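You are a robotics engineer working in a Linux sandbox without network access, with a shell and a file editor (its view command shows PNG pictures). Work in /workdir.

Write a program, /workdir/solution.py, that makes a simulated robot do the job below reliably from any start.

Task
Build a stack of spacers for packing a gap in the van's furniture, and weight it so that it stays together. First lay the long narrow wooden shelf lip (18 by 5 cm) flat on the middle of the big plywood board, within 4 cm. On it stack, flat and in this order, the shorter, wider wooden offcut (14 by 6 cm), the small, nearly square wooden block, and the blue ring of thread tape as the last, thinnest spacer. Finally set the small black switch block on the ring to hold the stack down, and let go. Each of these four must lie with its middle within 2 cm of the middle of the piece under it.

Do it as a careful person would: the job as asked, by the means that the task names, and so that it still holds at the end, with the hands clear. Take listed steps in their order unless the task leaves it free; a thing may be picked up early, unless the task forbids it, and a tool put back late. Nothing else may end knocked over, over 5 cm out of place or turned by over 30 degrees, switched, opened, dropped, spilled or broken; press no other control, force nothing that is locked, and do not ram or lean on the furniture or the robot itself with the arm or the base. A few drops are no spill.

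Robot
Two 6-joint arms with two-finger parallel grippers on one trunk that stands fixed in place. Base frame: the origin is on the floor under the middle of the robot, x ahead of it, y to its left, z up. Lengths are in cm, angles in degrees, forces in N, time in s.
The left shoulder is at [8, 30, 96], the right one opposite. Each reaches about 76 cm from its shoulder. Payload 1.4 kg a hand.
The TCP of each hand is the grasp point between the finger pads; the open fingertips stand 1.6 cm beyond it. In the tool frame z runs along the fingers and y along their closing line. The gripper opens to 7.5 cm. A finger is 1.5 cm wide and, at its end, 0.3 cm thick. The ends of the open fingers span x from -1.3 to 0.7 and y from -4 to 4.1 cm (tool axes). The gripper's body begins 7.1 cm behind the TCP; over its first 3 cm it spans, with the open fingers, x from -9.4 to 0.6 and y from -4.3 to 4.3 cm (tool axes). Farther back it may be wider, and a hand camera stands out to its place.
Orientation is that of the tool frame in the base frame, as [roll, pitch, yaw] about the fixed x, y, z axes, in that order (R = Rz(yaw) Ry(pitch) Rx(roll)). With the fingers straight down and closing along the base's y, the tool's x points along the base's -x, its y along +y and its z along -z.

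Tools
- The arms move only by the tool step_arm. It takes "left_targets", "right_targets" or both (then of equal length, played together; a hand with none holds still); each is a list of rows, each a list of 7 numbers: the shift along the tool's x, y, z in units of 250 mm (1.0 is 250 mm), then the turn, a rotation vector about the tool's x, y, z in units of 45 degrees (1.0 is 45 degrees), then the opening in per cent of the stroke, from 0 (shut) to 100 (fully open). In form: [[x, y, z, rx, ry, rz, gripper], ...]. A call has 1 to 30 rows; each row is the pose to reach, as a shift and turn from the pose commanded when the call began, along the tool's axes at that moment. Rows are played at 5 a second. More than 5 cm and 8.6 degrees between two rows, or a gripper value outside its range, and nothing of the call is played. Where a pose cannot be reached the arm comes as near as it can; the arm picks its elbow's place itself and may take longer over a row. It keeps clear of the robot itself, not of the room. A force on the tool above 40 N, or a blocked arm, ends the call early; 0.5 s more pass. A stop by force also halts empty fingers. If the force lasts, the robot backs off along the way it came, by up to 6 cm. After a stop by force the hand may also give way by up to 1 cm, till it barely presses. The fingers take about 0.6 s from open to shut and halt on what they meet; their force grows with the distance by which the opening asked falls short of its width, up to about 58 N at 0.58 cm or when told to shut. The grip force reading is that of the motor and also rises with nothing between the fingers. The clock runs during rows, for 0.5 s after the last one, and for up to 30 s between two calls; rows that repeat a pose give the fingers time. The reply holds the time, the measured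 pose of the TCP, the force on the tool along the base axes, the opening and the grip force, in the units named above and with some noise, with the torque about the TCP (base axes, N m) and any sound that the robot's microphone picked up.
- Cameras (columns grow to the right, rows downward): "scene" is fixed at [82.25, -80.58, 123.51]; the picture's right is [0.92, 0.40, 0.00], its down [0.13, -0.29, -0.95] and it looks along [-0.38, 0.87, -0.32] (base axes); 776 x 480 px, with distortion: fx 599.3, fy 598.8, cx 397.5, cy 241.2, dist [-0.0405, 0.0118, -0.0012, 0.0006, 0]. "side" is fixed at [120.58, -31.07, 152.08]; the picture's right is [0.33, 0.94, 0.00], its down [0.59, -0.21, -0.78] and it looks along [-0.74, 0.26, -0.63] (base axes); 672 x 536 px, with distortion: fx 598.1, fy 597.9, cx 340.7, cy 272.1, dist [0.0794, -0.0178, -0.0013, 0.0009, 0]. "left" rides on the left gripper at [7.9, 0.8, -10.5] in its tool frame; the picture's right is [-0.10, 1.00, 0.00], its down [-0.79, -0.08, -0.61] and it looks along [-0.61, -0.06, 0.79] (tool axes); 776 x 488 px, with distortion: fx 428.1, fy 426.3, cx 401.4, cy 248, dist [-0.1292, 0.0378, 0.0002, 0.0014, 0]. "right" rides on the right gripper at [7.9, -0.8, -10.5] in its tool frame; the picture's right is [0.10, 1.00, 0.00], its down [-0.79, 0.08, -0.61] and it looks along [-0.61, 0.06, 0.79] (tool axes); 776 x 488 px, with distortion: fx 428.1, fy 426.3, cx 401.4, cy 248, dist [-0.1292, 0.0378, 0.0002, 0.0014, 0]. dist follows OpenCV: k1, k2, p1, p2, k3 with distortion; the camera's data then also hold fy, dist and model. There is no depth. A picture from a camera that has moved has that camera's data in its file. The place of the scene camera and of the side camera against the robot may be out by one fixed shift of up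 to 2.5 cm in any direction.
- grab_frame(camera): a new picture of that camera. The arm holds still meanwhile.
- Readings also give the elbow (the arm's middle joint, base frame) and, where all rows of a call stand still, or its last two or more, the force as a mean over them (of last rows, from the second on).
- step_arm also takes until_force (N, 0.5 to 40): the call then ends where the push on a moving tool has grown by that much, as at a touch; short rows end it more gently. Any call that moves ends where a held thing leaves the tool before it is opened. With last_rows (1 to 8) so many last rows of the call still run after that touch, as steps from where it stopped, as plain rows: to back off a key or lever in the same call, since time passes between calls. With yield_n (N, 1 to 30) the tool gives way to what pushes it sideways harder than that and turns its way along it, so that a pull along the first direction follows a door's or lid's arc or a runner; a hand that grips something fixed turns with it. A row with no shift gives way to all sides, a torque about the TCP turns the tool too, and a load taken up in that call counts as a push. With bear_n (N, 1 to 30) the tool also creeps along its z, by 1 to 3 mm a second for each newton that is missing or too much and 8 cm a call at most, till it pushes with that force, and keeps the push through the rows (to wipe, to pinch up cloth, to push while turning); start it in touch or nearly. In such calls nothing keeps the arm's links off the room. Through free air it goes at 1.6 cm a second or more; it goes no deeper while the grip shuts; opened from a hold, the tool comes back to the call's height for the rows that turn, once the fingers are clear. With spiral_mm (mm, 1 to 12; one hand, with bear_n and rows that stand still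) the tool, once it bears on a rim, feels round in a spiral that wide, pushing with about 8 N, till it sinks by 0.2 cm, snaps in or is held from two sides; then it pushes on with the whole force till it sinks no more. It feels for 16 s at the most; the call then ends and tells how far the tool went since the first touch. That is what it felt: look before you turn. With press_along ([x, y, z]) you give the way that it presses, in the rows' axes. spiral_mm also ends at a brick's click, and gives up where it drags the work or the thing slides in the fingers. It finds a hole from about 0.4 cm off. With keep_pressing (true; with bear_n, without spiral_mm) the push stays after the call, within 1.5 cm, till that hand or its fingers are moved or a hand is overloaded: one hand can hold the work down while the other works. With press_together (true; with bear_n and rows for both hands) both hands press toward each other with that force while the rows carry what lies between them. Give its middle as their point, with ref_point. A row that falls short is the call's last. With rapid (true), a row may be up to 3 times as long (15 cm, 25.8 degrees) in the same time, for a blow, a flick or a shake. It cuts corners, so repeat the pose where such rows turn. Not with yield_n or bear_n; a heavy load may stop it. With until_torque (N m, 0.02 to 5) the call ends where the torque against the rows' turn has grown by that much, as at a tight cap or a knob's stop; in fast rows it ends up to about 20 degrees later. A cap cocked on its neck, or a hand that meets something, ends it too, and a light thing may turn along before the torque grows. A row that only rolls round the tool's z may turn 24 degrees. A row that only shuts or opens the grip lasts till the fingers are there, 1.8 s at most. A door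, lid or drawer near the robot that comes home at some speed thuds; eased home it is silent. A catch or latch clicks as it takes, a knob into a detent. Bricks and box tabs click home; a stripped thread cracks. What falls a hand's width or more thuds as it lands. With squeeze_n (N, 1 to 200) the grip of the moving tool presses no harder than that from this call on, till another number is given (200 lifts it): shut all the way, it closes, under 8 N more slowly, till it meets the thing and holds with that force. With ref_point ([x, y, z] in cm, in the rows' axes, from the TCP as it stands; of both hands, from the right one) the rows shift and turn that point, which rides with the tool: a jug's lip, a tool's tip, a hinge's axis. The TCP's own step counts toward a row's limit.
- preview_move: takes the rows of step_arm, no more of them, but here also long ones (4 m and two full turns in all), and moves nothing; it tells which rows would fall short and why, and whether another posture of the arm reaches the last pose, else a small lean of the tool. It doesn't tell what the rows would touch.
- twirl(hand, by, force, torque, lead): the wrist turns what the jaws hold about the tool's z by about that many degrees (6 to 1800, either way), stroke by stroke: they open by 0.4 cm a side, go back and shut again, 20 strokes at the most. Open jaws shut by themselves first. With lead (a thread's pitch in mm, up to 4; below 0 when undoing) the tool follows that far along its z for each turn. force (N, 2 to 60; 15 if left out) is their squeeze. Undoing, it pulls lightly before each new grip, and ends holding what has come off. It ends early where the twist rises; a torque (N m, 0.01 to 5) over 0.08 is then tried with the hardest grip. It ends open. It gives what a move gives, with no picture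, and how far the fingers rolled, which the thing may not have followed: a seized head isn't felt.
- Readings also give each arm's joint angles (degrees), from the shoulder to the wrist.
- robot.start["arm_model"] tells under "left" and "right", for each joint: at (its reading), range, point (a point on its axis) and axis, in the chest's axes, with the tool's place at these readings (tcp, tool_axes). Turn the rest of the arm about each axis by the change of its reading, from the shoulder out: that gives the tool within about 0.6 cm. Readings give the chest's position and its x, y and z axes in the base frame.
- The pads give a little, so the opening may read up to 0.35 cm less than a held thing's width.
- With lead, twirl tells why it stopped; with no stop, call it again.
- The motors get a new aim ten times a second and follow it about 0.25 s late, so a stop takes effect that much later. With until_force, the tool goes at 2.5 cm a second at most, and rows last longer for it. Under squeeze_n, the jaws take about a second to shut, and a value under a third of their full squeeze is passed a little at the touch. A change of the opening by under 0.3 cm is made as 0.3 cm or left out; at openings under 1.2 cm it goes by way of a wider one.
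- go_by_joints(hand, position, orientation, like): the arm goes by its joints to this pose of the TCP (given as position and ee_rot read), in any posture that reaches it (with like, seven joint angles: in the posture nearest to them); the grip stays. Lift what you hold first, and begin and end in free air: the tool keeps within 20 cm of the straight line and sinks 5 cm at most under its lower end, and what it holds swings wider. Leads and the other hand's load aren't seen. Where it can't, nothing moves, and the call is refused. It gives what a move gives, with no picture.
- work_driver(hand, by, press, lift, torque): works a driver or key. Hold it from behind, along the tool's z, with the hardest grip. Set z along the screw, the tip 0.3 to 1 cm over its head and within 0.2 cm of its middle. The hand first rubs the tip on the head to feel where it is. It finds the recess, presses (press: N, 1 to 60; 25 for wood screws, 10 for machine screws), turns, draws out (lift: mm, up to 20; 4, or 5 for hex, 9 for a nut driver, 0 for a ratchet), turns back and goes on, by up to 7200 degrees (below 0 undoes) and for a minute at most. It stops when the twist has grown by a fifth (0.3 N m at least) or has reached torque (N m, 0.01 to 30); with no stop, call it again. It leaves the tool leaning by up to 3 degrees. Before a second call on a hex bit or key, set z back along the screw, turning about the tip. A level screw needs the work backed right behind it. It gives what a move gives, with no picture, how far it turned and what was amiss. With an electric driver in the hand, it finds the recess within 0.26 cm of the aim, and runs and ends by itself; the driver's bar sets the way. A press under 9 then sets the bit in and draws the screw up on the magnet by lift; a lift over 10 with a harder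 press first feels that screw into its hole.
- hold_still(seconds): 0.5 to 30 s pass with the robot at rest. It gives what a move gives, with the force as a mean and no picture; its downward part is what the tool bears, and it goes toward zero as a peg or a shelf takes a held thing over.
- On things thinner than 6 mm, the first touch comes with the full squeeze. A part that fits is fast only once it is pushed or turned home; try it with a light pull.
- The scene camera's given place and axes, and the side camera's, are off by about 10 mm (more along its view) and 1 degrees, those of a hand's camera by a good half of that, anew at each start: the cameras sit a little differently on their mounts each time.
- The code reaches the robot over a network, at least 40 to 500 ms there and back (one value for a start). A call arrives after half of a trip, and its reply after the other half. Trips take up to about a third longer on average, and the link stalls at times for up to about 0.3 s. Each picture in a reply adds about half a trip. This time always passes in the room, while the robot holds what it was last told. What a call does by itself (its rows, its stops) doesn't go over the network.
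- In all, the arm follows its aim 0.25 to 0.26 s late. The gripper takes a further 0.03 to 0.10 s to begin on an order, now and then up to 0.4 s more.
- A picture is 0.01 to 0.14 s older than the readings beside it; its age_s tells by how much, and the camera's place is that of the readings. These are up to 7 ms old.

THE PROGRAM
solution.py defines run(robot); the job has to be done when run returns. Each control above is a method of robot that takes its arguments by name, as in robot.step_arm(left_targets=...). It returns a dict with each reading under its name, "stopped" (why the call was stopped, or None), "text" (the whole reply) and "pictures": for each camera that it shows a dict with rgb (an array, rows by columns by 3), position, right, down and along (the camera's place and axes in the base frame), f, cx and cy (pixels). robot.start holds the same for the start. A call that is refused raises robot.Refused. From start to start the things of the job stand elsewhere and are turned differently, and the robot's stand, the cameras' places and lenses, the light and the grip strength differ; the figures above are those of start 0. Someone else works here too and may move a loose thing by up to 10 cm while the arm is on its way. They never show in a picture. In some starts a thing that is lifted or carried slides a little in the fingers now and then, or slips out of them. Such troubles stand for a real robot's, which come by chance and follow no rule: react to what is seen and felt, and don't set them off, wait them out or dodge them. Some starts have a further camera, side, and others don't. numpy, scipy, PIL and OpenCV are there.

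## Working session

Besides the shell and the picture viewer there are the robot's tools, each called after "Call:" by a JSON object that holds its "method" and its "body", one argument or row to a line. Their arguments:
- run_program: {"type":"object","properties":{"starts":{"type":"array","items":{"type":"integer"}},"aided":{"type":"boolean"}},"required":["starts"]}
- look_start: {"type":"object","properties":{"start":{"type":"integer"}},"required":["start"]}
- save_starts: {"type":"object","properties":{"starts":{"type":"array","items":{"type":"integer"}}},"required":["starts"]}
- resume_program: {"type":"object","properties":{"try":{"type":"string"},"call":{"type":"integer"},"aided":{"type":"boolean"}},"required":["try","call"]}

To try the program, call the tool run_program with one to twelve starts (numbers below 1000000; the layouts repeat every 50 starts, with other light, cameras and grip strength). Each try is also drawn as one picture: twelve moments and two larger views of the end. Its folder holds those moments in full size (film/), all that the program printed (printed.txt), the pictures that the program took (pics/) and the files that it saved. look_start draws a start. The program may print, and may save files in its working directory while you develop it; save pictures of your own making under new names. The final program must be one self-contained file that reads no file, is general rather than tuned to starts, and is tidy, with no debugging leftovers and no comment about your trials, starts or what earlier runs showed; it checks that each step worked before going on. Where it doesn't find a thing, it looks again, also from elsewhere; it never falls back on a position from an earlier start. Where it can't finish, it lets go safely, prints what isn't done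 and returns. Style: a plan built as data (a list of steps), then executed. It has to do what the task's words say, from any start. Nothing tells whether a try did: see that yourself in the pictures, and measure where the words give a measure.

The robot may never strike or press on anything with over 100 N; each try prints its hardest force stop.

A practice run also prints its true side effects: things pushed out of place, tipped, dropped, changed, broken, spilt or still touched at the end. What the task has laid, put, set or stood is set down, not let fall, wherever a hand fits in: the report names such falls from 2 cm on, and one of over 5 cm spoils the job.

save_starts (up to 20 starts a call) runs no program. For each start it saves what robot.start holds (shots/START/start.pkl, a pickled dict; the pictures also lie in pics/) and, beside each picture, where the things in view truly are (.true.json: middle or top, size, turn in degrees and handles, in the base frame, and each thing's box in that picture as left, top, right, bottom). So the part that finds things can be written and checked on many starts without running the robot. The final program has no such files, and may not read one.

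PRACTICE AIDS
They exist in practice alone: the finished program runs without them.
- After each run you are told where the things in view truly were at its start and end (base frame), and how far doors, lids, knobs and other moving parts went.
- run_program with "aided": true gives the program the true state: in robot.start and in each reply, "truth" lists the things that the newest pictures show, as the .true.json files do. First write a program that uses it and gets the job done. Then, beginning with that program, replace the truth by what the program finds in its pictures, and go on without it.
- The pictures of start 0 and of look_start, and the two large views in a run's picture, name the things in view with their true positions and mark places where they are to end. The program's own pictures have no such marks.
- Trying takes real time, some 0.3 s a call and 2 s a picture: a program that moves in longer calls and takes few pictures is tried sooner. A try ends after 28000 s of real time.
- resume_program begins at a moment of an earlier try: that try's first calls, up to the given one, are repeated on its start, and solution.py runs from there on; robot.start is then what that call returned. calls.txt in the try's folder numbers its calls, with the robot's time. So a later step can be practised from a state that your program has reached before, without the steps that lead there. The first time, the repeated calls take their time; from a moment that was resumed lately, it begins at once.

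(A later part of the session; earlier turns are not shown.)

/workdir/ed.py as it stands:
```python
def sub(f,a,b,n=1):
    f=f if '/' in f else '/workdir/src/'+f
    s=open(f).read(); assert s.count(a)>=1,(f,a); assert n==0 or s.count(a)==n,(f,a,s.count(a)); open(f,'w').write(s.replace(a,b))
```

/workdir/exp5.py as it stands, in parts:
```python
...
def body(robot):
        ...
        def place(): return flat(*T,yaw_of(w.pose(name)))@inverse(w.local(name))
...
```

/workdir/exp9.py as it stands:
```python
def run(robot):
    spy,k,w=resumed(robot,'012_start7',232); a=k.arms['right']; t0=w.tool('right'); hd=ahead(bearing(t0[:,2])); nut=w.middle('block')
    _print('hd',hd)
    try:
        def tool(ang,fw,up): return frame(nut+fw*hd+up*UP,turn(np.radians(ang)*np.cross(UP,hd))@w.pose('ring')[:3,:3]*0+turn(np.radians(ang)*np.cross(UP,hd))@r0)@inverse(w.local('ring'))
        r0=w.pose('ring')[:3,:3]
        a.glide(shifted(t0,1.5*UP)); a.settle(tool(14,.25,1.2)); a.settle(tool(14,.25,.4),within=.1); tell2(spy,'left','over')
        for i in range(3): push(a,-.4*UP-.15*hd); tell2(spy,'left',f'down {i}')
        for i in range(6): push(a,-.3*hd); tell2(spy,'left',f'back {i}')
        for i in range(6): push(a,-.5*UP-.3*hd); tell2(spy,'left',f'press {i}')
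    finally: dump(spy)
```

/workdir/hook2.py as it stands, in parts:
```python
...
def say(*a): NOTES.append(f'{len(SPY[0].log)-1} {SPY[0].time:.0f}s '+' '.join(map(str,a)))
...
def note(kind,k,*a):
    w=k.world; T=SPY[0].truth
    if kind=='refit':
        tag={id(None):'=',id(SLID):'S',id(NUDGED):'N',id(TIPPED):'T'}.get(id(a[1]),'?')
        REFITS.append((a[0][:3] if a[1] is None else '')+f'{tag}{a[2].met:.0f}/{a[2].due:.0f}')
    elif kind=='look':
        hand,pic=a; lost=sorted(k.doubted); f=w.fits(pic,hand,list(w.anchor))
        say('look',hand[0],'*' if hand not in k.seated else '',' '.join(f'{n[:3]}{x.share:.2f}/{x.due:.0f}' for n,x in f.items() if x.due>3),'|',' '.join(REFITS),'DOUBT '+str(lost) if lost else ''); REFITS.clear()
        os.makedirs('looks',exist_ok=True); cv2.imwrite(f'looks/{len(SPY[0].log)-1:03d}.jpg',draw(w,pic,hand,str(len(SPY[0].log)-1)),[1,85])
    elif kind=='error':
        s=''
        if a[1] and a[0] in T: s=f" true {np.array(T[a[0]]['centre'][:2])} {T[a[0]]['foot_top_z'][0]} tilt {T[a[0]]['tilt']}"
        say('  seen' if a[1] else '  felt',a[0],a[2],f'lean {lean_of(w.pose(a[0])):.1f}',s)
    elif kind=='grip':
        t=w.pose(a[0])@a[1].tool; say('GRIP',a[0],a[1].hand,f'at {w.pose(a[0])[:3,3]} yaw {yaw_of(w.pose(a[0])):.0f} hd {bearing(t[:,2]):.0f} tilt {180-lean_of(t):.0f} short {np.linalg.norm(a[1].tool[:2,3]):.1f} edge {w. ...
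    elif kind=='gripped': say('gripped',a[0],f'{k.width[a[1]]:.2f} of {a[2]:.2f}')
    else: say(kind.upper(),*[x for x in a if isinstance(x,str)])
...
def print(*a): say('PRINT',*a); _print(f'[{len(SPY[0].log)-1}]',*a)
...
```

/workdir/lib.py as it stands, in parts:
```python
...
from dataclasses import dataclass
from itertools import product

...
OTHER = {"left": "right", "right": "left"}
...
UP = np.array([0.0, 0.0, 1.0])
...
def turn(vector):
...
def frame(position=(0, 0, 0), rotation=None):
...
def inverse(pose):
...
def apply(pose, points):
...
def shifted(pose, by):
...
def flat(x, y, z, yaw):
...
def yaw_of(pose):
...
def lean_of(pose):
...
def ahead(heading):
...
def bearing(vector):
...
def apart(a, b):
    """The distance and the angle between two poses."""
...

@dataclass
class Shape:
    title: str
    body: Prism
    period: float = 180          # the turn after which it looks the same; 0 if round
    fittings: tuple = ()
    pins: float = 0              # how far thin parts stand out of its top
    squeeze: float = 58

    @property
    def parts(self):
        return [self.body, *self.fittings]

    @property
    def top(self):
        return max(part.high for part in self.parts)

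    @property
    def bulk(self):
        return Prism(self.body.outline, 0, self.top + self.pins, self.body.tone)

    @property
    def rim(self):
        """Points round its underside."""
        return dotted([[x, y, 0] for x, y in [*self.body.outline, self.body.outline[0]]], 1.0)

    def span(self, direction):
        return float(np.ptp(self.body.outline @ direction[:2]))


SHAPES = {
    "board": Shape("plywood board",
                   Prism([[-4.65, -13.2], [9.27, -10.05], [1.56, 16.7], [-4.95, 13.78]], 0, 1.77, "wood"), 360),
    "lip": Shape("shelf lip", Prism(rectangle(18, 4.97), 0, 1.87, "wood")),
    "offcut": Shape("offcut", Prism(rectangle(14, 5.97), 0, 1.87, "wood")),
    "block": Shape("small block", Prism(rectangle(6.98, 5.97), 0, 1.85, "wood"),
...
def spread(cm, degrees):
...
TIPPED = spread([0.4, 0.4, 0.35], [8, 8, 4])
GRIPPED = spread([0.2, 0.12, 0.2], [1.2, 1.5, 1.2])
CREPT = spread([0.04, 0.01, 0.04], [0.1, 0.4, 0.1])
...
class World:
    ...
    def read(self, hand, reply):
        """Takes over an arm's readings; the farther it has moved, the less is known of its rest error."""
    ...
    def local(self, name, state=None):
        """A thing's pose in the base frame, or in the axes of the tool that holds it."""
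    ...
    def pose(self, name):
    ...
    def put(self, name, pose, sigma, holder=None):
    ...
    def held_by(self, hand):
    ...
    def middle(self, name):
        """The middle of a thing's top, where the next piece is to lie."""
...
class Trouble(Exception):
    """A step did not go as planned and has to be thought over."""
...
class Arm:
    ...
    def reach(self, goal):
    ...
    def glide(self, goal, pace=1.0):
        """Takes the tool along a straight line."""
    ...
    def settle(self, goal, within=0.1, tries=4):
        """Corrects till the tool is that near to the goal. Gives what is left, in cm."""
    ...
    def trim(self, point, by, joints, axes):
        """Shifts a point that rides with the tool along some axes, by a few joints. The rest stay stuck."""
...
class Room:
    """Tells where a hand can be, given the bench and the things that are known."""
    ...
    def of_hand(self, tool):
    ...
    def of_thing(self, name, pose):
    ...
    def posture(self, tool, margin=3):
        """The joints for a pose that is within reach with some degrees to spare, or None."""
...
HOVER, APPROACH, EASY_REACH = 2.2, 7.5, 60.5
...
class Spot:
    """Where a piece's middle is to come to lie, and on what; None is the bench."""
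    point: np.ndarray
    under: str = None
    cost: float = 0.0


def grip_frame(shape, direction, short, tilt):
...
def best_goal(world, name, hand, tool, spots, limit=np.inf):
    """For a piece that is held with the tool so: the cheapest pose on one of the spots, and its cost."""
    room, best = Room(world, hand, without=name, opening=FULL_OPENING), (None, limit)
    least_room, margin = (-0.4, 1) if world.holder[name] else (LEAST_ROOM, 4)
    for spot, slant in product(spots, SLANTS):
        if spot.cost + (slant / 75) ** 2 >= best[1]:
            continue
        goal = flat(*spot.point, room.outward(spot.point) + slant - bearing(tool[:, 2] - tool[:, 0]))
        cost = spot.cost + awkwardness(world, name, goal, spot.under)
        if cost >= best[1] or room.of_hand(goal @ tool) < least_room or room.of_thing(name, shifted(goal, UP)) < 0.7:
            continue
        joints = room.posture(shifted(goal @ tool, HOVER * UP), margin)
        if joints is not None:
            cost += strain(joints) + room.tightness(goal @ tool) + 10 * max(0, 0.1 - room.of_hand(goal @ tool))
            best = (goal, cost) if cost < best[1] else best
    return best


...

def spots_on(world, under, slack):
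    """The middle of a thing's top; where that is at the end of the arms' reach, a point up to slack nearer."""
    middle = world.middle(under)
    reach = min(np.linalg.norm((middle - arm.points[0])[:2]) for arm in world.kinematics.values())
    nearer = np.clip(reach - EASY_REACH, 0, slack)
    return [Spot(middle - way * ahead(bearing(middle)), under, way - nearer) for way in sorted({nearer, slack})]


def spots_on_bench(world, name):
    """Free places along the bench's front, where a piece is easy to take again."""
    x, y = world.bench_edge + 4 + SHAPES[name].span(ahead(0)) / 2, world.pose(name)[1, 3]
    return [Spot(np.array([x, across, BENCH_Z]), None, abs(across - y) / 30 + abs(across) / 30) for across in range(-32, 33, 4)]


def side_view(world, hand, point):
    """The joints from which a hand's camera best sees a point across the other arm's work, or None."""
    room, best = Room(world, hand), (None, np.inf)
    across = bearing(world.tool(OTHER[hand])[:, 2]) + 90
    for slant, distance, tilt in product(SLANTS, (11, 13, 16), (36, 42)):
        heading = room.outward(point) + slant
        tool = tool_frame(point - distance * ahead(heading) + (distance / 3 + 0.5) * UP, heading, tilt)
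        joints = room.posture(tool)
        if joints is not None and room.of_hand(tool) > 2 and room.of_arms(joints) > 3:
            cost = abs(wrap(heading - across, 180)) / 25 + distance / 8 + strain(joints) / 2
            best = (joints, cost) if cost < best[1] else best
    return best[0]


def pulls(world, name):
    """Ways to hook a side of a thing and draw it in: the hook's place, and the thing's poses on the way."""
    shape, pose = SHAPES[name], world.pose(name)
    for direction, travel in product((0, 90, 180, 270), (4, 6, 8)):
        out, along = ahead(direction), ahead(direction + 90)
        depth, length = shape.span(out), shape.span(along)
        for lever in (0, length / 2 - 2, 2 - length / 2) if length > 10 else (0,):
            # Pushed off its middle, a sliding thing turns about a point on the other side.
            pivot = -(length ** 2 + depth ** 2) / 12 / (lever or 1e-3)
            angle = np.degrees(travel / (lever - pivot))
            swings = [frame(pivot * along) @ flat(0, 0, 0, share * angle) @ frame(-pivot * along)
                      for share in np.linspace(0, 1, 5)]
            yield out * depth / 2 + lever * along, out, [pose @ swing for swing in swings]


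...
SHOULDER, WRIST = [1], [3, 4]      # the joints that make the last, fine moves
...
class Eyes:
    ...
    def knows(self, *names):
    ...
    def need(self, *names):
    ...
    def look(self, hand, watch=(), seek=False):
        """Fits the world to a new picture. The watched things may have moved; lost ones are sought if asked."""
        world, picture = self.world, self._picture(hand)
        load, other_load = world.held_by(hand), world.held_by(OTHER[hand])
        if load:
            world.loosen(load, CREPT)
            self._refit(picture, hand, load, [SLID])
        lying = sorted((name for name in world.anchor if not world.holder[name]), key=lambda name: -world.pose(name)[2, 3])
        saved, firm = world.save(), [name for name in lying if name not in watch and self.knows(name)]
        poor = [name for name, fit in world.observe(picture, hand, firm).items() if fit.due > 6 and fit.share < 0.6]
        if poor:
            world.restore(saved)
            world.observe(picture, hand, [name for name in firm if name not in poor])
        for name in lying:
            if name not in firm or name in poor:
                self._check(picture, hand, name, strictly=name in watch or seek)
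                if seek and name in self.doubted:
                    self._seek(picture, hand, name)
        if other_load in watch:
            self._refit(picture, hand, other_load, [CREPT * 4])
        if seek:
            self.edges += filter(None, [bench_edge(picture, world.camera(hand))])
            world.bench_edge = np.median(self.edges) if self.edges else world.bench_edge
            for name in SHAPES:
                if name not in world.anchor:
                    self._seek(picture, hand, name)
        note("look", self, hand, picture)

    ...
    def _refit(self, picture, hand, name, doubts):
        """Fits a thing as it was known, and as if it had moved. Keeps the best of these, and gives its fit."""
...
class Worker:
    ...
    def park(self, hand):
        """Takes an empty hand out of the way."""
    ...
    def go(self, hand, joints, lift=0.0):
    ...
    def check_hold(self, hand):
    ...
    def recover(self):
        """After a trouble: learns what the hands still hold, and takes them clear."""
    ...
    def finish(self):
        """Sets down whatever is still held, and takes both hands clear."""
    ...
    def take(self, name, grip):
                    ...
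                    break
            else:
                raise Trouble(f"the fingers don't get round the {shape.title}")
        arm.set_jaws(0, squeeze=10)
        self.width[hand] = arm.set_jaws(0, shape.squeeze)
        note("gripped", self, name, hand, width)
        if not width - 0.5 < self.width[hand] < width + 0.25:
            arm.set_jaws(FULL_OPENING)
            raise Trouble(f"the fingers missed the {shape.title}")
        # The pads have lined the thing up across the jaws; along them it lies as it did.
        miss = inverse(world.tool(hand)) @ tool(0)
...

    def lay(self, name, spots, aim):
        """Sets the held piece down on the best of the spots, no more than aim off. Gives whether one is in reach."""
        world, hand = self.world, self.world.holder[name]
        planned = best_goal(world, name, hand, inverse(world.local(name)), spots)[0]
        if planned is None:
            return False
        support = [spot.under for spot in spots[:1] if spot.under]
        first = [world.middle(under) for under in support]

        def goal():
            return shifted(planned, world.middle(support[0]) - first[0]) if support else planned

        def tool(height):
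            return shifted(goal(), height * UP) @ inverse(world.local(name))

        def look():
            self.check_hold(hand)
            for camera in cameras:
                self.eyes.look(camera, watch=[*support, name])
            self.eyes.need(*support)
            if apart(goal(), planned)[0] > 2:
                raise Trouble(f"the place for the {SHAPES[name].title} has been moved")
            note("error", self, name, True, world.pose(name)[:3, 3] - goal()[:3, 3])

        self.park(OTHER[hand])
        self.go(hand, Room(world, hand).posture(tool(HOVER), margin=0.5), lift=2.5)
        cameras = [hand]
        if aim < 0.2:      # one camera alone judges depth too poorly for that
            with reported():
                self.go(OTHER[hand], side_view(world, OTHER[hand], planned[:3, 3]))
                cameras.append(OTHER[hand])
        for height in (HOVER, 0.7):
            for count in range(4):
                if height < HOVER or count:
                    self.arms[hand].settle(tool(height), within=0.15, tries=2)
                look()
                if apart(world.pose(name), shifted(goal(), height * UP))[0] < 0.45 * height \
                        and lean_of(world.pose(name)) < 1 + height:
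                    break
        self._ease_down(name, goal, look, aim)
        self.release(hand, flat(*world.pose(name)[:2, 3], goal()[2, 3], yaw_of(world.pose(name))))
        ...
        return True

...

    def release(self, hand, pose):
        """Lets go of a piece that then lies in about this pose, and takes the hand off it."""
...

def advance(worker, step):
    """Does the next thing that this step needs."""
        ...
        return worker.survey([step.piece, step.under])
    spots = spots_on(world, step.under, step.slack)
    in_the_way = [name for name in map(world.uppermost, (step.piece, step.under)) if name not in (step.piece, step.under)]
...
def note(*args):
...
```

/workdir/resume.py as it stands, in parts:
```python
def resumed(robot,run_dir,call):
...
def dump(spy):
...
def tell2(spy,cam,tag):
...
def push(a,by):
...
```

```bash
cd /workdir; grep -n -E "GRIP|RELEASE|PRINT" runs/012_start2/notes.txt | cut -c1-150; sed -n '/^\(19[5-9]\|20[0-6]\) /p' runs/012_start2/notes.txt | cut -c1-170
sed -i "s/'012_start7',232); a=k.arms\['right'\]; t0=w.tool('right')/'012_start2',200); a=k.arms['left']; t0=w.tool('left')/; s/tell2(spy,'left'/tell2(spy,'right'/g" exp9.py; cat lib.py hook2.py resume.py exp9.py > solution.py
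```

```text
5:15 40s GRIP lip left at [44.25 35.9  90.  ] yaw 17 hd 17 tilt 43 short 0.4 edge 37.1
7:21 56s PRINT Trouble: the shelf lip is no longer where it was
9:24 64s GRIP lip left at [49.   37.95 90.  ] yaw 17 hd 17 tilt 43 short 0.4 edge 36.9
27:52 116s RELEASE lip left
29:56 122s GRIP offcut right at [ 45.42 -31.73  90.  ] yaw -0 hd -0 tilt 43 short 0.4 edge 36.9
54:92 177s RELEASE offcut right
60:118 254s GRIP block right at [ 42.87 -11.79  90.  ] yaw 90 hd 90 tilt 43 short 0.4 edge 36.9
83:148 300s RELEASE block right
85:152 307s GRIP ring left at [42.82  0.24 89.99] yaw -0 hd -39 tilt 49 short 0.6 edge 36.9
127:200 379s RELEASE ring left
130:205 386s GRIP ring right at [56.99 -1.35 98.36] yaw 9 hd 32 tilt 45 short 0.7 edge 36.9
163:244 442s RELEASE ring right
166:249 449s GRIP ring right at [56.98 -1.15 98.43] yaw 21 hd 23 tilt 48 short 0.6 edge 36.9
212:298 512s RELEASE ring right
215:303 519s GRIP ring right at [56.8  -0.98 98.4 ] yaw 34 hd 18 tilt 59 short 0.6 edge 36.9
242:340 573s RELEASE ring right
245:345 580s GRIP switch left at [42.72 12.27 90.  ] yaw 91 hd 1 tilt 49 short 0.6 edge 36.9
307:407 670s RELEASE switch left
195 375s   felt ring [0.04 0.04 0.5 ] lean 0.4 
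196 375s look l  boa1.00/11 off0.97/40 rin0.93/22 blo0.88/51 | rin=21/22 blo=45/51 N46/51 
197 375s look r * boa0.94/31 off0.97/26 rin0.96/8 swi0.98/11 lip0.92/29 blo0.85/22 | blo=19/22 N19/23 rin=8/8 
197 375s   seen ring [ 0.04 -0.01  0.53] lean 0.4  true [57.1 -1.5] 98.9 tilt 1
197 375s   felt ring [ 0.04 -0.01  0.53] lean 0.4 
198 379s   felt ring [ 0.   -0.06 -0.08] lean 0.6 
199 379s look l  boa0.98/14 off0.97/46 rin0.96/22 blo0.96/43 | rin=22/22 blo=41/43 
200 379s look r * boa0.96/31 off0.99/26 rin0.96/8 swi0.97/11 lip0.92/29 blo0.83/19 | blo=16/19 N16/19 rin=8/8 
200 379s   seen ring [ 0.03 -0.02  0.  ] lean 0.4  true [57.1 -1.5] 98.4 tilt 1
200 379s   felt ring [ 0.03 -0.02  0.  ] lean 0.4 
200 379s RELEASE ring left
204 386s look l  boa1.00/14 off0.88/41 rin0.78/23 blo0.78/39 | rin=13/24 N11/22 T19/23 blo=30/39 N30/39 
205 386s look r * boa0.95/31 off0.96/26 rin0.90/16 swi0.97/11 lip0.92/29 blo0.86/20 | rin=8/15 N9/16 T14/16 blo=17/20 N17/20 
205 386s GRIP ring right at [56.99 -1.35 98.36] yaw 9 hd 32 tilt 45 short 0.7 edge 36.9
```

Call:
{"method": "resume_program", "body": {
  "try": "012_start2",
  "call": 200,
  "aided": true
}}

```text
start 2: the program crashed; ended at 381 s after 1 calls; force stops 0; side effects: ptfe tape is still touched; picture: runs/017_start2/film.png
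truly, at the start (base frame, cm): shelf lip middle [44.2, 35.7, 90.9], turned -163.0 degrees; plywood offcut middle [55.7, -1.8, 90.9], turned 42.0 degrees; bamboo offcut middle [45.5, -32.0, 90.9], turned 180.0 degrees; mounting block middle [43.0, -12.0, 90.9], turned 90.0 degrees; thread tape middle [43.0, 0.0, 90.8], turned 90.0 degrees; switch block middle [43.0, 12.0, 91.5], turned 90.0 degrees; first pronged nut middle [43.0, -12.0, 92.5], slid to 0.0 (shut 0.0, open 0.8); battery lead middle [66.5, 65.1, 90.9], turned -90.0 degrees; strip fuse middle [67.0, 37.0, 90.6], turned -93.0 degrees; relays drawer middle [58.5, -9.3, 74.8], slid to 0.0 (shut 0.0, open 36.8); battery lead middle [70.5, 65.1, 90.9], turned -90.0 degrees; wire connector middle [67.0, -12.0, 90.8], turned -60.0 degrees; strip fuse middle [71.0, 37.0, 90.6], turned -93.0 degrees; pliers drawer middle [58.8, -57.8, 76.5], slid to 0.0 (shut 0.0, open 36.8); wire connector middle [70.0, -16.0, 90.8], turned -100.0 degrees; battery lead middle [74.5, 65.1, 90.9], turned -90.0 degrees
truly, at the end (base frame, cm): shelf lip middle [56.6, -1.6, 92.7], turned 124.0 degrees; plywood offcut middle [55.7, -1.8, 90.9], turned 42.0 degrees; bamboo offcut middle [56.8, -1.5, 94.6], turned -151.0 degrees; mounting block middle [57.0, -1.4, 96.5], turned 29.0 degrees; thread tape middle [57.1, -1.5, 100.7], turned 97.0 degrees; switch block middle [43.0, 12.0, 91.5], turned 90.0 degrees; first pronged nut middle [57.0, -1.4, 98.1], slid to 0.0 (shut 0.0, open 0.8); test battery middle [69.0, 0.0, 92.7], turned -93.0 degrees; insulating tape middle [67.0, 9.0, 90.9], turned -90.0 degrees; wire connector middle [67.0, -12.0, 90.8], turned -60.0 degrees; test battery middle [76.5, 0.0, 92.7], turned -91.0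 degrees; wire connector middle [70.0, -16.0, 90.8], turned -100.0 degrees; test probe middle [71.5, 17.5, 90.5], turned -180.0 degrees; relays drawer middle [58.5, -9.3, 74.8], slid to 0.0 (shut 0.0, open 36.8); cable lug middle [78.6, -16.6, 91.1], turned -86.0 degrees; cable lug middle [82.4, -16.6, 91.1], turned -91.0 degrees
truly, parts that move: first pronged nut slides from 0 (shut) to 8 (open) mm: 0 at the start, 0 to 0 on the way, 0 at the end; relays drawer slides from 0 (shut) to 368 (open) mm: 0 at the start, 0 to 0 on the way, 0 at the end; pliers drawer slides from 0 (shut) to 368 (open) mm: 0 at the start, 0 to 0 on the way, 0 at the end
hd [ 0.85 -0.53  0.  ]
Traceback (most recent call last):
  File "solution.py", line 1770, in run
    a.glide(shifted(t0,1.5*UP)); a.settle(tool(14,.25,1.2)); a.settle(tool(14,.25,.4),within=.1); tell2(spy,'right','over')
                                 ~~~~~~~~^^^^^^^^^^^^^^^^^^
  File "solution.py", line 954, in settle
    self.glide(goal)
    ~~~~~~~~~~^^^^^^
  File "solution.py", line 947, in glide
    self.follow([self.reach(between(start, goal, (i + 1) / count)) for i in range(count)], pace)
                 ~~~~~~~~~~^^^^^^^^^^^^^^^^^^^^^^^^^^^^^^^^^^^^^^^
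  File "solution.py", line 940, in reach
    raise Trouble(f"the {self.hand} arm can't reach there")
<run_path>.Trouble: the left arm can't reach there
```

```bash
cd /workdir; cat > exp9.py <<'E'
def run(robot):
    spy,k,w=resumed(robot,'012_start2',200); a=k.arms['left']; t0=w.tool('left'); hd=ahead(bearing(t0[:,2])); nut=w.middle('block')
    _print('hd',hd); r0=w.pose('ring')[:3,:3]
    try:
        def tool(ang,fw,up): return frame(nut+fw*hd+up*UP,turn(np.radians(ang)*np.cross(UP,hd))@r0)@inverse(w.local('ring'))
        a.glide(shifted(t0,1.5*UP)); a.settle(tool(-13,-.5,1.2)); a.settle(tool(-13,-.5,.35),within=.1); tell2(spy,'right','over')
        for i in range(3): push(a,-.4*UP); tell2(spy,'right',f'down {i}')
        for i in range(4): push(a,.25*hd); tell2(spy,'right',f'fw {i}')
        for i in range(6): push(a,-.5*UP-.3*hd); tell2(spy,'right',f'press {i}')
    finally: dump(spy)
E
cat lib.py hook2.py resume.py exp9.py > solution.py
```

```text
(no output)
```

Call:
{"method": "resume_program", "body": {
  "try": "012_start2",
  "call": 200,
  "aided": true
}}

```text
start 2: the program ran to its end; ended at 408 s after 31 calls; force stops 0; side effects: ptfe tape is still touched; picture: runs/018_start2/film.png
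truly, at the start (base frame, cm): shelf lip middle [44.2, 35.7, 90.9], turned -163.0 degrees; plywood offcut middle [55.7, -1.8, 90.9], turned 42.0 degrees; bamboo offcut middle [45.5, -32.0, 90.9], turned 180.0 degrees; mounting block middle [43.0, -12.0, 90.9], turned 90.0 degrees; thread tape middle [43.0, 0.0, 90.8], turned 90.0 degrees; switch block middle [43.0, 12.0, 91.5], turned 90.0 degrees; first pronged nut middle [43.0, -12.0, 92.5], slid to 0.0 (shut 0.0, open 0.8); battery lead middle [66.5, 65.1, 90.9], turned -90.0 degrees; strip fuse middle [67.0, 37.0, 90.6], turned -93.0 degrees; relays drawer middle [58.5, -9.3, 74.8], slid to 0.0 (shut 0.0, open 36.8); battery lead middle [70.5, 65.1, 90.9], turned -90.0 degrees; wire connector middle [67.0, -12.0, 90.8], turned -60.0 degrees; strip fuse middle [71.0, 37.0, 90.6], turned -93.0 degrees; pliers drawer middle [58.8, -57.8, 76.5], slid to 0.0 (shut 0.0, open 36.8); wire connector middle [70.0, -16.0, 90.8], turned -100.0 degrees; battery lead middle [74.5, 65.1, 90.9], turned -90.0 degrees
truly, at the end (base frame, cm): shelf lip middle [56.6, -1.6, 92.7], turned 124.0 degrees; plywood offcut middle [55.8, -1.8, 90.9], turned 42.0 degrees; bamboo offcut middle [56.8, -1.5, 94.6], turned -151.0 degrees; mounting block middle [58.2, -2.3, 96.5], turned 29.0 degrees; thread tape middle [57.8, -1.9, 99.0], turned 95.0 degrees; switch block middle [43.0, 12.0, 91.5], turned 90.0 degrees; first pronged nut middle [58.2, -2.3, 98.1], slid to 0.0 (shut 0.0, open 0.8); test battery middle [69.0, 0.0, 92.7], turned -93.0 degrees; insulating tape middle [67.0, 9.0, 90.9], turned -90.0 degrees; wire connector middle [67.0, -12.0, 90.8], turned -60.0 degrees; test battery middle [76.5, 0.0, 92.7], turned -91.0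 degrees; wire connector middle [70.0, -16.0, 90.8], turned -100.0 degrees; test probe middle [71.5, 17.5, 90.5], turned -180.0 degrees; relays drawer middle [58.5, -9.3, 74.8], slid to 0.0 (shut 0.0, open 36.8); cable lug middle [78.6, -16.6, 91.1], turned -86.0 degrees; cable lug middle [82.4, -16.6, 91.1], turned -91.0 degrees
truly, parts that move: first pronged nut slides from 0 (shut) to 8 (open) mm: 0 at the start, 0 to 0 on the way, 0 at the end; relays drawer slides from 0 (shut) to 368 (open) mm: 0 at the start, 0 to 0 on the way, 0 at the end; pliers drawer slides from 0 (shut) to 368 (open) mm: 0 at the start, 0 to 0 on the way, 0 at the end
hd [ 0.85 -0.53  0.  ]
over ring [-0.5  0.2  3.1] 13 block [57.0, -1.4, 96.5] 0.0 F [-2.9, 1.1, 0.7] [3.5, 0.4, 0.7] 
down 0 ring [-0.4  0.3  2.7] 13 block [57.0, -1.5, 96.5] 0.0 F [0.4, -1.3, 2.1] [2.5, 0.3, 0.2] 
down 1 ring [-0.4  0.2  2.7] 14 block [57.1, -1.5, 96.5] 0.0 F [-0.9, -0.8, 1.3] [1.8, 0.6, 0.4] 
down 2 ring [-0.4  0.3  2.6] 14 block [57.2, -1.6, 96.5] 0.0 F [0.0, -0.7, 3.3] [2.7, 1.2, -0.1] 
fw 0 ring [-0.4  0.2  2.6] 14 block [57.2, -1.6, 96.5] 0.0 F [-2.8, 2.9, 2.7] [3.2, 1.1, 0.9] 
fw 1 ring [-0.4  0.2  2.6] 14 block [57.4, -1.7, 96.5] 0.0 F [-4.3, 2.8, 0.9] [2.6, 0.4, 0.4] 
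fw 2 ring [-0.4  0.2  2.6] 15 block [57.7, -1.9, 96.5] 0.0 F [-5.5, 2.2, 0.5] [2.6, 0.1, 1.3] 
fw 3 ring [-0.3  0.2  2.6] 15 block [58.0, -2.1, 96.5] 0.0 F [-4.2, 1.5, -0.3] [3.1, 1.5, 1.2] 
press 0 ring [-0.3  0.3  2.6] 15 block [58.1, -2.2, 96.5] 0.0 F [1.7, -2.5, 3.7] [3.1, 0.7, 1.1] 
press 1 ring [-0.4  0.3  2.6] 17 block [58.2, -2.3, 96.5] 0.0 F [3.2, -3.0, 3.8] [2.4, 1.5, 0.7] 
press 2 ring [-0.4  0.3  2.5] 18 block [58.2, -2.3, 96.5] 0.0 F [2.9, -1.8, 4.2] [2.7, -0.1, 0.4] 
press 3 ring [-0.4  0.3  2.5] 18 block [58.2, -2.3, 96.5] 0.0 F [3.7, -3.2, 4.7] [1.4, 0.5, 1.1] 
press 4 ring [-0.4  0.3  2.5] 18 block [58.2, -2.3, 96.5] 0.0 F [3.3, -2.6, 3.3] [2.9, 0.5, 1.5] 
press 5 ring [-0.4  0.4  2.5] 18 block [58.2, -2.3, 96.5] 0.0 F [4.2, -2.5, 4.1] [2.3, 0.9, 0.2]
```

```bash
cd /workdir; cp -r src src_012; python3 - <<'E'
from ed import sub
import re
# --- planning
sub('h_plan.py','''    under: str = None
    cost: float = 0.0
''','''    under: str = None
    cost: float = 0.0
    rise: float = 0.0    # how far over the point the piece meets the leaning ring
''')
sub('h_plan.py','''        if cost >= best[1] or room.of_hand(goal @ tool) < least_room or room.of_thing(name, shifted(goal, UP)) < 0.7:
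            continue
        joints = room.posture(shifted(goal @ tool, HOVER * UP), margin)
''','''        if cost >= best[1] or room.of_hand(goal @ tool) < least_room \\
                or room.of_thing(name, shifted(goal, (1 + 1.5 * spot.rise) * UP)) < 0.7:
            continue
        joints = room.posture(shifted(goal @ tool, (HOVER + spot.rise) * UP), margin)
''')
sub('h_plan.py','def spots_on(world, under, slack):','def in_middle(world, under, slack):')
s=open('src/h_plan.py').read()
a=s.index('def side_view'); b=s.index('def pulls')
s=s[:a]+s[b:]
s=s.replace('''def spots_on_bench''','''# A nut stands out of the block, all but as wide as the ring's hole, so that even a centred ring hardly balances
# on it. Set a little aside, the ring leans a known way, and the switch block's weight then holds it flat.
RING_ASIDE, RING_LEAN, RING_RISE = np.array([0, 0.7, 0]), 19, 0.7


def ring_aside(world):
    return (world.pose("ring")[:3, 3] - world.middle("block")) * [1, 1, 0]


def rock_ring(world, headroom=RING_RISE):
    """Expects the ring on the nut to lean as far as the room over it allows."""
    aside, lean = ring_aside(world), np.radians(RING_LEAN) * np.clip(headroom / RING_RISE, 0, 1)
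    hinge = frame(world.middle("block") + aside / 2, turn(lean * ahead(bearing(aside) + 90)))
    world.put("ring", hinge @ frame(aside / 2), ROCKED)


def on_nut(world, under):
    return [Spot(world.middle(under) + RING_ASIDE, under)]


def against_lean(world, under):
    """On the ring, over that side of the nut which bears it."""
    aside = ring_aside(world)
    back = np.clip(1.25 - np.linalg.norm(aside), 0.1, 0.6) * ahead(bearing(aside))
    return [Spot(world.middle("block") - back + SHAPES[under].top * UP, "block", rise=RING_RISE)]


def spots_on_bench''')
open('src/h_plan.py','w').write(s)
sub('d_world.py','GRIPPED =','ROCKED = spread([0.15, 0.15, 0.05], [3, 3, 0])\nGRIPPED =')
sub('a_geometry.py','from itertools','from functools import partial\nfrom itertools')
# --- work
s=open('src/i_work.py').read()
a=s.index('    def lay('); b=s.index('    def release(')
s=s[:a]+'''    def lay(self, name, spots, aim):
        """Sets the held piece down on the best of the spots, no more than aim off. Gives whether one is in reach."""
        world, hand = self.world, self.world.holder[name]
        planned = best_goal(world, name, hand, inverse(world.local(name)), spots)[0]
        if planned is None:
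            return False
        under, rise = spots[0].under, spots[0].rise
        support, first = ([under, "ring"] if rise else [under], world.middle(under)) if under else ([], None)

        def goal():
            return shifted(planned, world.middle(under) - first) if under else planned

        def tool(height):
            return shifted(goal(), (rise + height) * UP) @ inverse(world.local(name))

        def look():
            self.check_hold(hand)
            if rise:
                rock_ring(world, world.pose(name)[2, 3] - goal()[2, 3])
            self.eyes.look(hand, watch=support)
            self.eyes.need(*support)
            if apart(goal(), planned)[0] > 2:
                raise Trouble(f"the place for the {SHAPES[name].title} has been moved")
            note("error", self, name, True, world.pose(name)[:3, 3] - goal()[:3, 3])

        self.park(OTHER[hand])
        self.go(hand, Room(world, hand).posture(tool(HOVER), margin=0.5), lift=2.5)
        for height in (HOVER, 0.7):
            for count in range(4):
                if height < HOVER or count:
                    self.arms[hand].settle(tool(height), within=0.15, tries=2)
                look()
                if apart(world.tool(hand), tool(height))[0] < 0.45 * height and lean_of(world.pose(name)) < 1 + height:
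                    break
        self._ease_down(name, goal, look, aim, rise)
        self.release(hand, flat(*world.pose(name)[:2, 3], goal()[2, 3], yaw_of(world.pose(name))))
        if (name, under) == ("ring", "block"):
            rock_ring(world)
        self.eyes.look(hand, watch=[*support, name])
        return True

    def _ease_down(self, name, goal, look, aim, rise):
        """Centres the held piece by the wrist and lowers it by the shoulder, till a look finds it in place."""
        world, arm, seen = self.world, self.arms[self.world.holder[name]], True
        for count in range(90):
            pose = world.pose(name)
            off = pose[:3, 3] - goal()[:3, 3]
            free = off[2] - rise
            centred = np.linalg.norm(off[:2]) < aim * (1 + count / 120) * (1 if free > 0.15 else 1.3)
            level, down = lean_of(pose) < 1.5 + count / 60, off[2] < 0.08 + count / 200
            note("error", self, name, False, off)
            if centred and level and not seen and (down or free > 0.3):
                look()
                seen = True
                continue
            if centred and level and down:
                return
            if not level or np.linalg.norm(off[:2]) > 0.4:
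                arm.glide(shifted(goal(), (rise + 0.5) * UP) @ inverse(world.local(name)))
            elif centred:
                arm.trim(pose[:3, 3], -(off[2] + 0.05) * UP, SHOULDER, [2])
            elif free < 0.15:
                arm.trim(pose[:3, 3], (0.4 - free) * UP, SHOULDER, [2])
            else:
                arm.trim(pose[:3, 3], -off, WRIST, [0, 1])
            seen = False
            self.check_hold(arm.hand)
        raise Trouble(f"the {SHAPES[name].title} doesn't come to its place")

'''+s[b:]
s=s.replace('''        load, other_load = world.held_by(hand), world.held_by(OTHER[hand])
''','''        load = world.held_by(hand)
''').replace('''        if other_load in watch:
            self._refit(picture, hand, other_load, [CREPT * 4])
''','')
a=s.index('@dataclass\nclass Step'); b=s.index('def advance')
s=s[:a]+'''@dataclass
class Step:
    piece: str
    under: str
    spots: object        # gives the places for the piece
    within: float        # how far its middle may lie from that of the thing under it
    aim: float           # how exactly it is set down
    lean: float = 4      # how far it may lean until the stack is weighted


PLAN = [
    Step("lip", "board", partial(in_middle, slack=2.2), within=3.4, aim=0.3),
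    Step("offcut", "lip", partial(in_middle, slack=0.6), within=1.7, aim=0.25),
    Step("block", "offcut", partial(in_middle, slack=0.6), within=1.7, aim=0.25),
    Step("ring", "block", on_nut, within=1.4, aim=0.15, lean=25),
    Step("switch", "ring", against_lean, within=1.8, aim=0.15),
]
MOST_ROUNDS, MOST_REPEATS = 45, 4


def is_done(eyes, step):
    world = eyes.world
    if not eyes.knows(step.piece, step.under) or world.holder[step.piece] or world.holder[step.under]:
        return False
    off = world.pose(step.piece)[:3, 3] - world.middle(step.under)
    return np.linalg.norm(off[:2]) < step.within and abs(off[2]) < 0.4 \\
        and lean_of(world.pose(step.piece)) < step.lean and lean_of(world.pose(step.under)) < 6


'''+s[b:]
s=s.replace("spots = spots_on(world, step.under, step.slack)","spots = step.spots(world, step.under)")
s=s.replace('''            raise Trouble(f"the fingers missed the''','''            self.eyes.doubted.add(name)
            raise Trouble(f"the fingers missed the''')
open('src/i_work.py','w').write(s)
# --- dev notes
sub('/workdir/hook2.py',"""        os.makedirs('looks'""","""        if 'ring' in w.anchor and 'block' in w.anchor and w.pose('ring')[2,3]>96 and not w.holder['ring'] and all(n in T for n in ('ring','block')):
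            rel=lambda n:(np.array(T[n]['centre'])-T['block']['centre'])[:2]; mid=lambda n:(apply(w.pose(n),SHAPES[n].body.high/2*UP)-w.middle('block'))[:2]
            say('    ring est',mid('ring'),f"{lean_of(w.pose('ring')):.0f} true",rel('ring'),T['ring']['tilt'],*(['switch est',mid('switch'),'true',rel('switch'),T['switch']['tilt']] if 'switch' in T and 'switch' in w.anchor and T['switch']['centre'][2]>100 else []))
        os.makedirs('looks'""")
E
cat > exp10.py <<'E'
def go_on(spy,k):
    try:
        for _ in range(8):
            step = next((step for step in PLAN if not is_done(k.eyes, step)), None)
            if step is None: break
            try: advance(k,step)
            except Trouble as t: print('Trouble',t); k.recover()
        k.finish()
    except Exception: _print(traceback.format_exc()[-800:])
    finally: dump(spy)
def run(robot):
    spy,k,w=resumed(robot,'012_start2',200); k.arms['left'].glide(shifted(w.tool('left'),2*UP)); go_on(spy,k)
E
./build.sh; cat lib.py hook2.py resume.py exp10.py > solution.py; python3 -m py_compile solution.py
```

```text
(no output)
```

Call:
{"method": "resume_program", "body": {
  "try": "012_start2",
  "call": 200,
  "aided": true
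}}

```text
start 2: the program ran to its end; ended at 485 s after 63 calls; force stops 0; side effects: none; picture: runs/019_start2/film.png
truly, at the start (base frame, cm): shelf lip middle [44.2, 35.7, 90.9], turned -163.0 degrees; plywood offcut middle [55.7, -1.8, 90.9], turned 42.0 degrees; bamboo offcut middle [45.5, -32.0, 90.9], turned 180.0 degrees; mounting block middle [43.0, -12.0, 90.9], turned 90.0 degrees; thread tape middle [43.0, 0.0, 90.8], turned 90.0 degrees; switch block middle [43.0, 12.0, 91.5], turned 90.0 degrees; first pronged nut middle [43.0, -12.0, 92.5], slid to 0.0 (shut 0.0, open 0.8); battery lead middle [66.5, 65.1, 90.9], turned -90.0 degrees; strip fuse middle [67.0, 37.0, 90.6], turned -93.0 degrees; relays drawer middle [58.5, -9.3, 74.8], slid to 0.0 (shut 0.0, open 36.8); battery lead middle [70.5, 65.1, 90.9], turned -90.0 degrees; wire connector middle [67.0, -12.0, 90.8], turned -60.0 degrees; strip fuse middle [71.0, 37.0, 90.6], turned -93.0 degrees; pliers drawer middle [58.8, -57.8, 76.5], slid to 0.0 (shut 0.0, open 36.8); wire connector middle [70.0, -16.0, 90.8], turned -100.0 degrees; battery lead middle [74.5, 65.1, 90.9], turned -90.0 degrees
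truly, at the end (base frame, cm): shelf lip middle [56.6, -1.6, 92.7], turned 124.0 degrees; plywood offcut middle [55.7, -1.8, 90.9], turned 42.0 degrees; bamboo offcut middle [56.8, -1.5, 94.6], turned -151.0 degrees; mounting block middle [57.0, -1.4, 96.5], turned 29.0 degrees; thread tape middle [57.1, -0.4, 99.2], turned 92.0 degrees; switch block middle [57.1, -1.9, 101.5], turned 58.0 degrees; strip fuse middle [67.0, 37.0, 90.6], turned -93.0 degrees; strip fuse middle [71.0, 37.0, 90.6], turned -93.0 degrees; test probe middle [71.5, 24.5, 90.5], turned 180.0 degrees; cable lug middle [75.0, 34.9, 90.7], turned -75.0 degrees; first pronged nut middle [57.0, -1.4, 98.1], slid to 0.0 (shut 0.0, open 0.8); wire connector middle [67.0, -12.0, 90.8], turned -60.0 degrees; wire connector middle [70.0, -16.0, 90.8], turned -100.0 degrees; puck light middle [68.0, -60.0, 90.8], turned -90.0 degrees; pliers drawer middle [58.8, -57.8, 76.5], slid to 0.0 (shut 0.0, open 36.8); test probe middle [71.5, 17.5, 90.5], turned -180.0 degrees
truly, parts that move: first pronged nut slides from 0 (shut) to 8 (open) mm: 0 at the start, 0 to 0 on the way, 0 at the end; relays drawer slides from 0 (shut) to 368 (open) mm: 0 at the start, 0 to 0 on the way, 0 at the end; pliers drawer slides from 0 (shut) to 368 (open) mm: 0 at the start, 0 to 0 on the way, 0 at the end
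```

```bash
cd /workdir; cut -c1-170 runs/019_start2/notes.txt; ls runs/019_start2/looks
```

```text
7 390s look l  boa0.99/12 off0.94/23 rin0.86/22 blo0.87/47 | rin=19/22 S18/24 blo=41/47 N41/47 
7 390s   seen ring [-0.14 -0.17  2.03] lean 0.1  true [56.9 -0.9] 100.4 tilt 0
9 392s look l  boa1.00/11 off0.97/43 rin0.94/22 blo0.92/50 | rin=21/22 blo=46/50 N45/50 
9 392s   seen ring [-0.04  0.07  0.67] lean 0.1  true [57.  -0.7] 99.1 tilt 0
9 392s   felt ring [-0.04  0.07  0.67] lean 0.1 
10 394s   felt ring [-0.02  0.14 -0.05] lean 0.6 
11 394s look l  boa1.00/14 off0.94/48 rin1.00/22 blo0.95/41 | rin=22/22 blo=39/41 
11 394s   seen ring [0.   0.15 0.04] lean 0.6  true [57.1 -0.7] 98.5 tilt 0
11 394s   felt ring [0.   0.15 0.04] lean 0.6 
11 394s RELEASE ring left
15 400s look l  boa1.00/12 off0.89/29 rin0.92/27 blo0.98/32 | rin=25/27 blo=32/32 
15 400s     ring est [0.04 1.05] 17 true [0.1 1. ] 17
15 400s GRIP switch left at [42.73 12.25 90.  ] yaw 91 hd 1 tilt 52 short 0.7 edge 36.9
18 405s look l  boa0.98/42 off0.99/19 swi0.85/19 lip0.87/15 blo1.00/5 | swi=16/19 N18/19 
18 405s     ring est [0.04 1.05] 17 true [0.1 1. ] 17
20 408s look l  boa0.96/39 off0.79/14 swi0.92/23 lip0.81/15 | swi=15/24 N21/23 
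20 408s     ring est [0.04 1.05] 17 true [0.1 1. ] 17
22 411s look l  boa1.00/30 off0.66/15 swi0.74/28 lip0.82/12 | swi=20/28 N22/27 
22 411s     ring est [0.04 1.05] 17 true [0.1 1. ] 17
24 416s gripped switch 5.45 of 5.46
27 420s look l  boa0.94/45 off0.91/19 swi0.92/17 lip0.88/12 blo0.93/10 | swi=15/17 
27 420s     ring est [0.05 1.04] 17 true [0.1 1. ] 17
31 427s look l  boa1.00/6 off0.75/5 rin0.95/28 swi0.90/17 blo0.82/9 | swi=15/17 rin=27/28 blo=7/9 N7/10 
31 427s     ring est [0.06 1.05] 17 true [0.1 1. ] 17 switch est [-0.06 -0.33] true [-0.2 -0.3] 0
31 427s   seen switch [-0.06  0.1   2.86] lean 0.3  true [56.8 -1.7] 102.8 tilt 0
34 430s look l  boa0.99/11 off0.87/17 rin0.96/31 swi0.90/17 blo0.94/29 | swi=15/17 rin=30/31 blo=27/29 
34 430s     ring est [0.03 1.04] 17 true [0.1 1. ] 17 switch est [-0.08 -0.42] true [-0.2 -0.4] 1
34 430s   seen switch [-0.08  0.01  0.9 ] lean 0.6  true [56.8 -1.8] 100.8 tilt 1
37 433s look l  boa1.00/9 off0.77/10 rin0.96/35 swi0.95/17 blo0.94/20 | swi=16/17 rin=33/35 blo=18/20 
37 433s     ring est [0.04 1.04] 17 true [0.1 1. ] 17 switch est [ 0.01 -0.51] true [-0.1 -0.5] 1
37 433s   seen switch [ 0.03 -0.09  1.69] lean 0.4  true [56.9 -1.9] 101.6 tilt 1
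37 433s   felt switch [ 0.03 -0.09  1.69] lean 0.4 
38 437s   felt switch [ 0.32 -0.05 -0.08] lean 1.0 
39 440s   felt switch [0.13 0.06 0.66] lean 0.6 
40 442s   felt switch [ 0.28  0.   -0.02] lean 1.2 
41 444s   felt switch [0.1  0.06 0.86] lean 0.4 
42 446s   felt switch [ 0.2   0.04 -0.02] lean 1.1 
43 446s look l  boa0.99/9 off0.95/22 rin0.99/25 swi0.77/17 blo0.97/35 | swi=13/17 S10/17 rin=25/25 blo=34/35 
43 446s     ring est [-0.01  0.94] 0 true [0.  0.9] 1 switch est [ 0.22 -0.4 ] true [ 0.1 -0.4] 1
43 446s   seen switch [0.2  0.04 0.04] lean 1.1  true [57.1 -1.8] 99.9 tilt 1
43 446s   felt switch [0.2  0.04 0.04] lean 1.1 
44 450s   felt switch [0.06 0.06 1.13] lean 0.2 
45 450s look l  boa1.00/9 off0.83/14 rin0.95/35 swi0.85/17 blo0.96/25 | swi=14/17 S15/17 rin=33/35 blo=24/25 
45 450s     ring est [-0.02  1.15] 17 true [0.1 1.1] 17 switch est [ 0.06 -0.29] true [ 0.  -0.3] 0
45 450s   seen switch [0.06 0.13 1.02] lean 0.3  true [57.  -1.7] 100.9 tilt 0
45 450s   felt switch [0.06 0.13 1.02] lean 0.3 
46 453s   felt switch [ 0.19  0.1  -0.09] lean 1.2 
47 455s   felt switch [-0.02  0.16  1.32] lean 0.2 
48 457s   felt switch [0.05 0.04 1.42] lean 0.4 
49 457s look l  boa1.00/10 off0.85/12 rin0.96/35 swi0.91/17 blo0.96/22 | swi=15/17 rin=34/35 blo=21/22 
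49 457s     ring est [-0.01  1.18] 17 true [0.1 1.1] 17 switch est [ 0.05 -0.4 ] true [ 0.  -0.4] 1
49 457s   seen switch [0.05 0.02 1.41] lean 0.4  true [57.  -1.8] 101.3 tilt 1
49 457s   felt switch [0.05 0.02 1.41] lean 0.4 
50 460s   felt switch [ 0.31 -0.17 -0.06] lean 0.9 
51 463s   felt switch [ 0.16 -0.05  1.03] lean 0.3 
52 463s look l  boa1.00/9 off0.85/14 rin0.95/35 swi0.86/17 blo0.96/26 | swi=15/17 S11/13 rin=33/35 blo=25/26 
52 463s     ring est [-0.01  1.2 ] 17 true [0.1 1.1] 17 switch est [ 0.16 -0.45] true [ 0.1 -0.4] 1
52 463s   seen switch [ 0.16 -0.04  1.  ] lean 0.3  true [57.1 -1.8] 100.9 tilt 1
52 463s   felt switch [ 0.16 -0.04  1.  ] lean 0.3 
53 466s   felt switch [ 0.35 -0.1  -0.09] lean 1.1 
54 469s   felt switch [ 0.12 -0.01  0.98] lean 0.3 
55 471s   felt switch [ 0.14 -0.02 -0.06] lean 1.1 
56 471s look l  boa1.00/8 off0.95/21 rin0.96/26 swi0.83/17 blo0.96/35 | swi=14/17 S16/17 rin=25/26 blo=34/35 
56 471s     ring est [-0.    1.07] 1 true [0.1 1. ] 1 switch est [ 0.21 -0.49] true [ 0.1 -0.5] 1
56 471s   seen switch [ 0.19 -0.06  0.05] lean 1.0  true [57.1 -1.9] 99.9 tilt 1
56 471s   felt switch [ 0.19 -0.06  0.05] lean 1.0 
56 471s RELEASE switch left
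60 477s look l  boa1.00/9 off0.90/14 rin0.94/21 swi0.66/22 blo0.92/23 | swi=14/22 N14/22 T17/22 rin=19/21 N19/21 T20/21 blo=21/23 
60 477s     ring est [-0.    1.06] 1 true [0.1 1. ] 0 switch est [ 0.26 -0.65] true [ 0.1 -0.5] 1
007.jpg
009.jpg
011.jpg
015.jpg
018.jpg
020.jpg
022.jpg
027.jpg
031.jpg
034.jpg
037.jpg
043.jpg
045.jpg
049.jpg
052.jpg
056.jpg
060.jpg
```

```bash
cd /workdir; python3 - <<'E'
import cv2,numpy as np
ims=[cv2.imread(f'runs/019_start2/looks/{i:03d}.jpg') for i in (15,37,56,60)]
ims=[(255*(i/255.)**.7).astype(np.uint8) for i in ims]
cv2.imwrite('v/a.png',np.vstack([np.hstack(ims[:2]),np.hstack(ims[2:])]))
E
```

```text
(no output)
```

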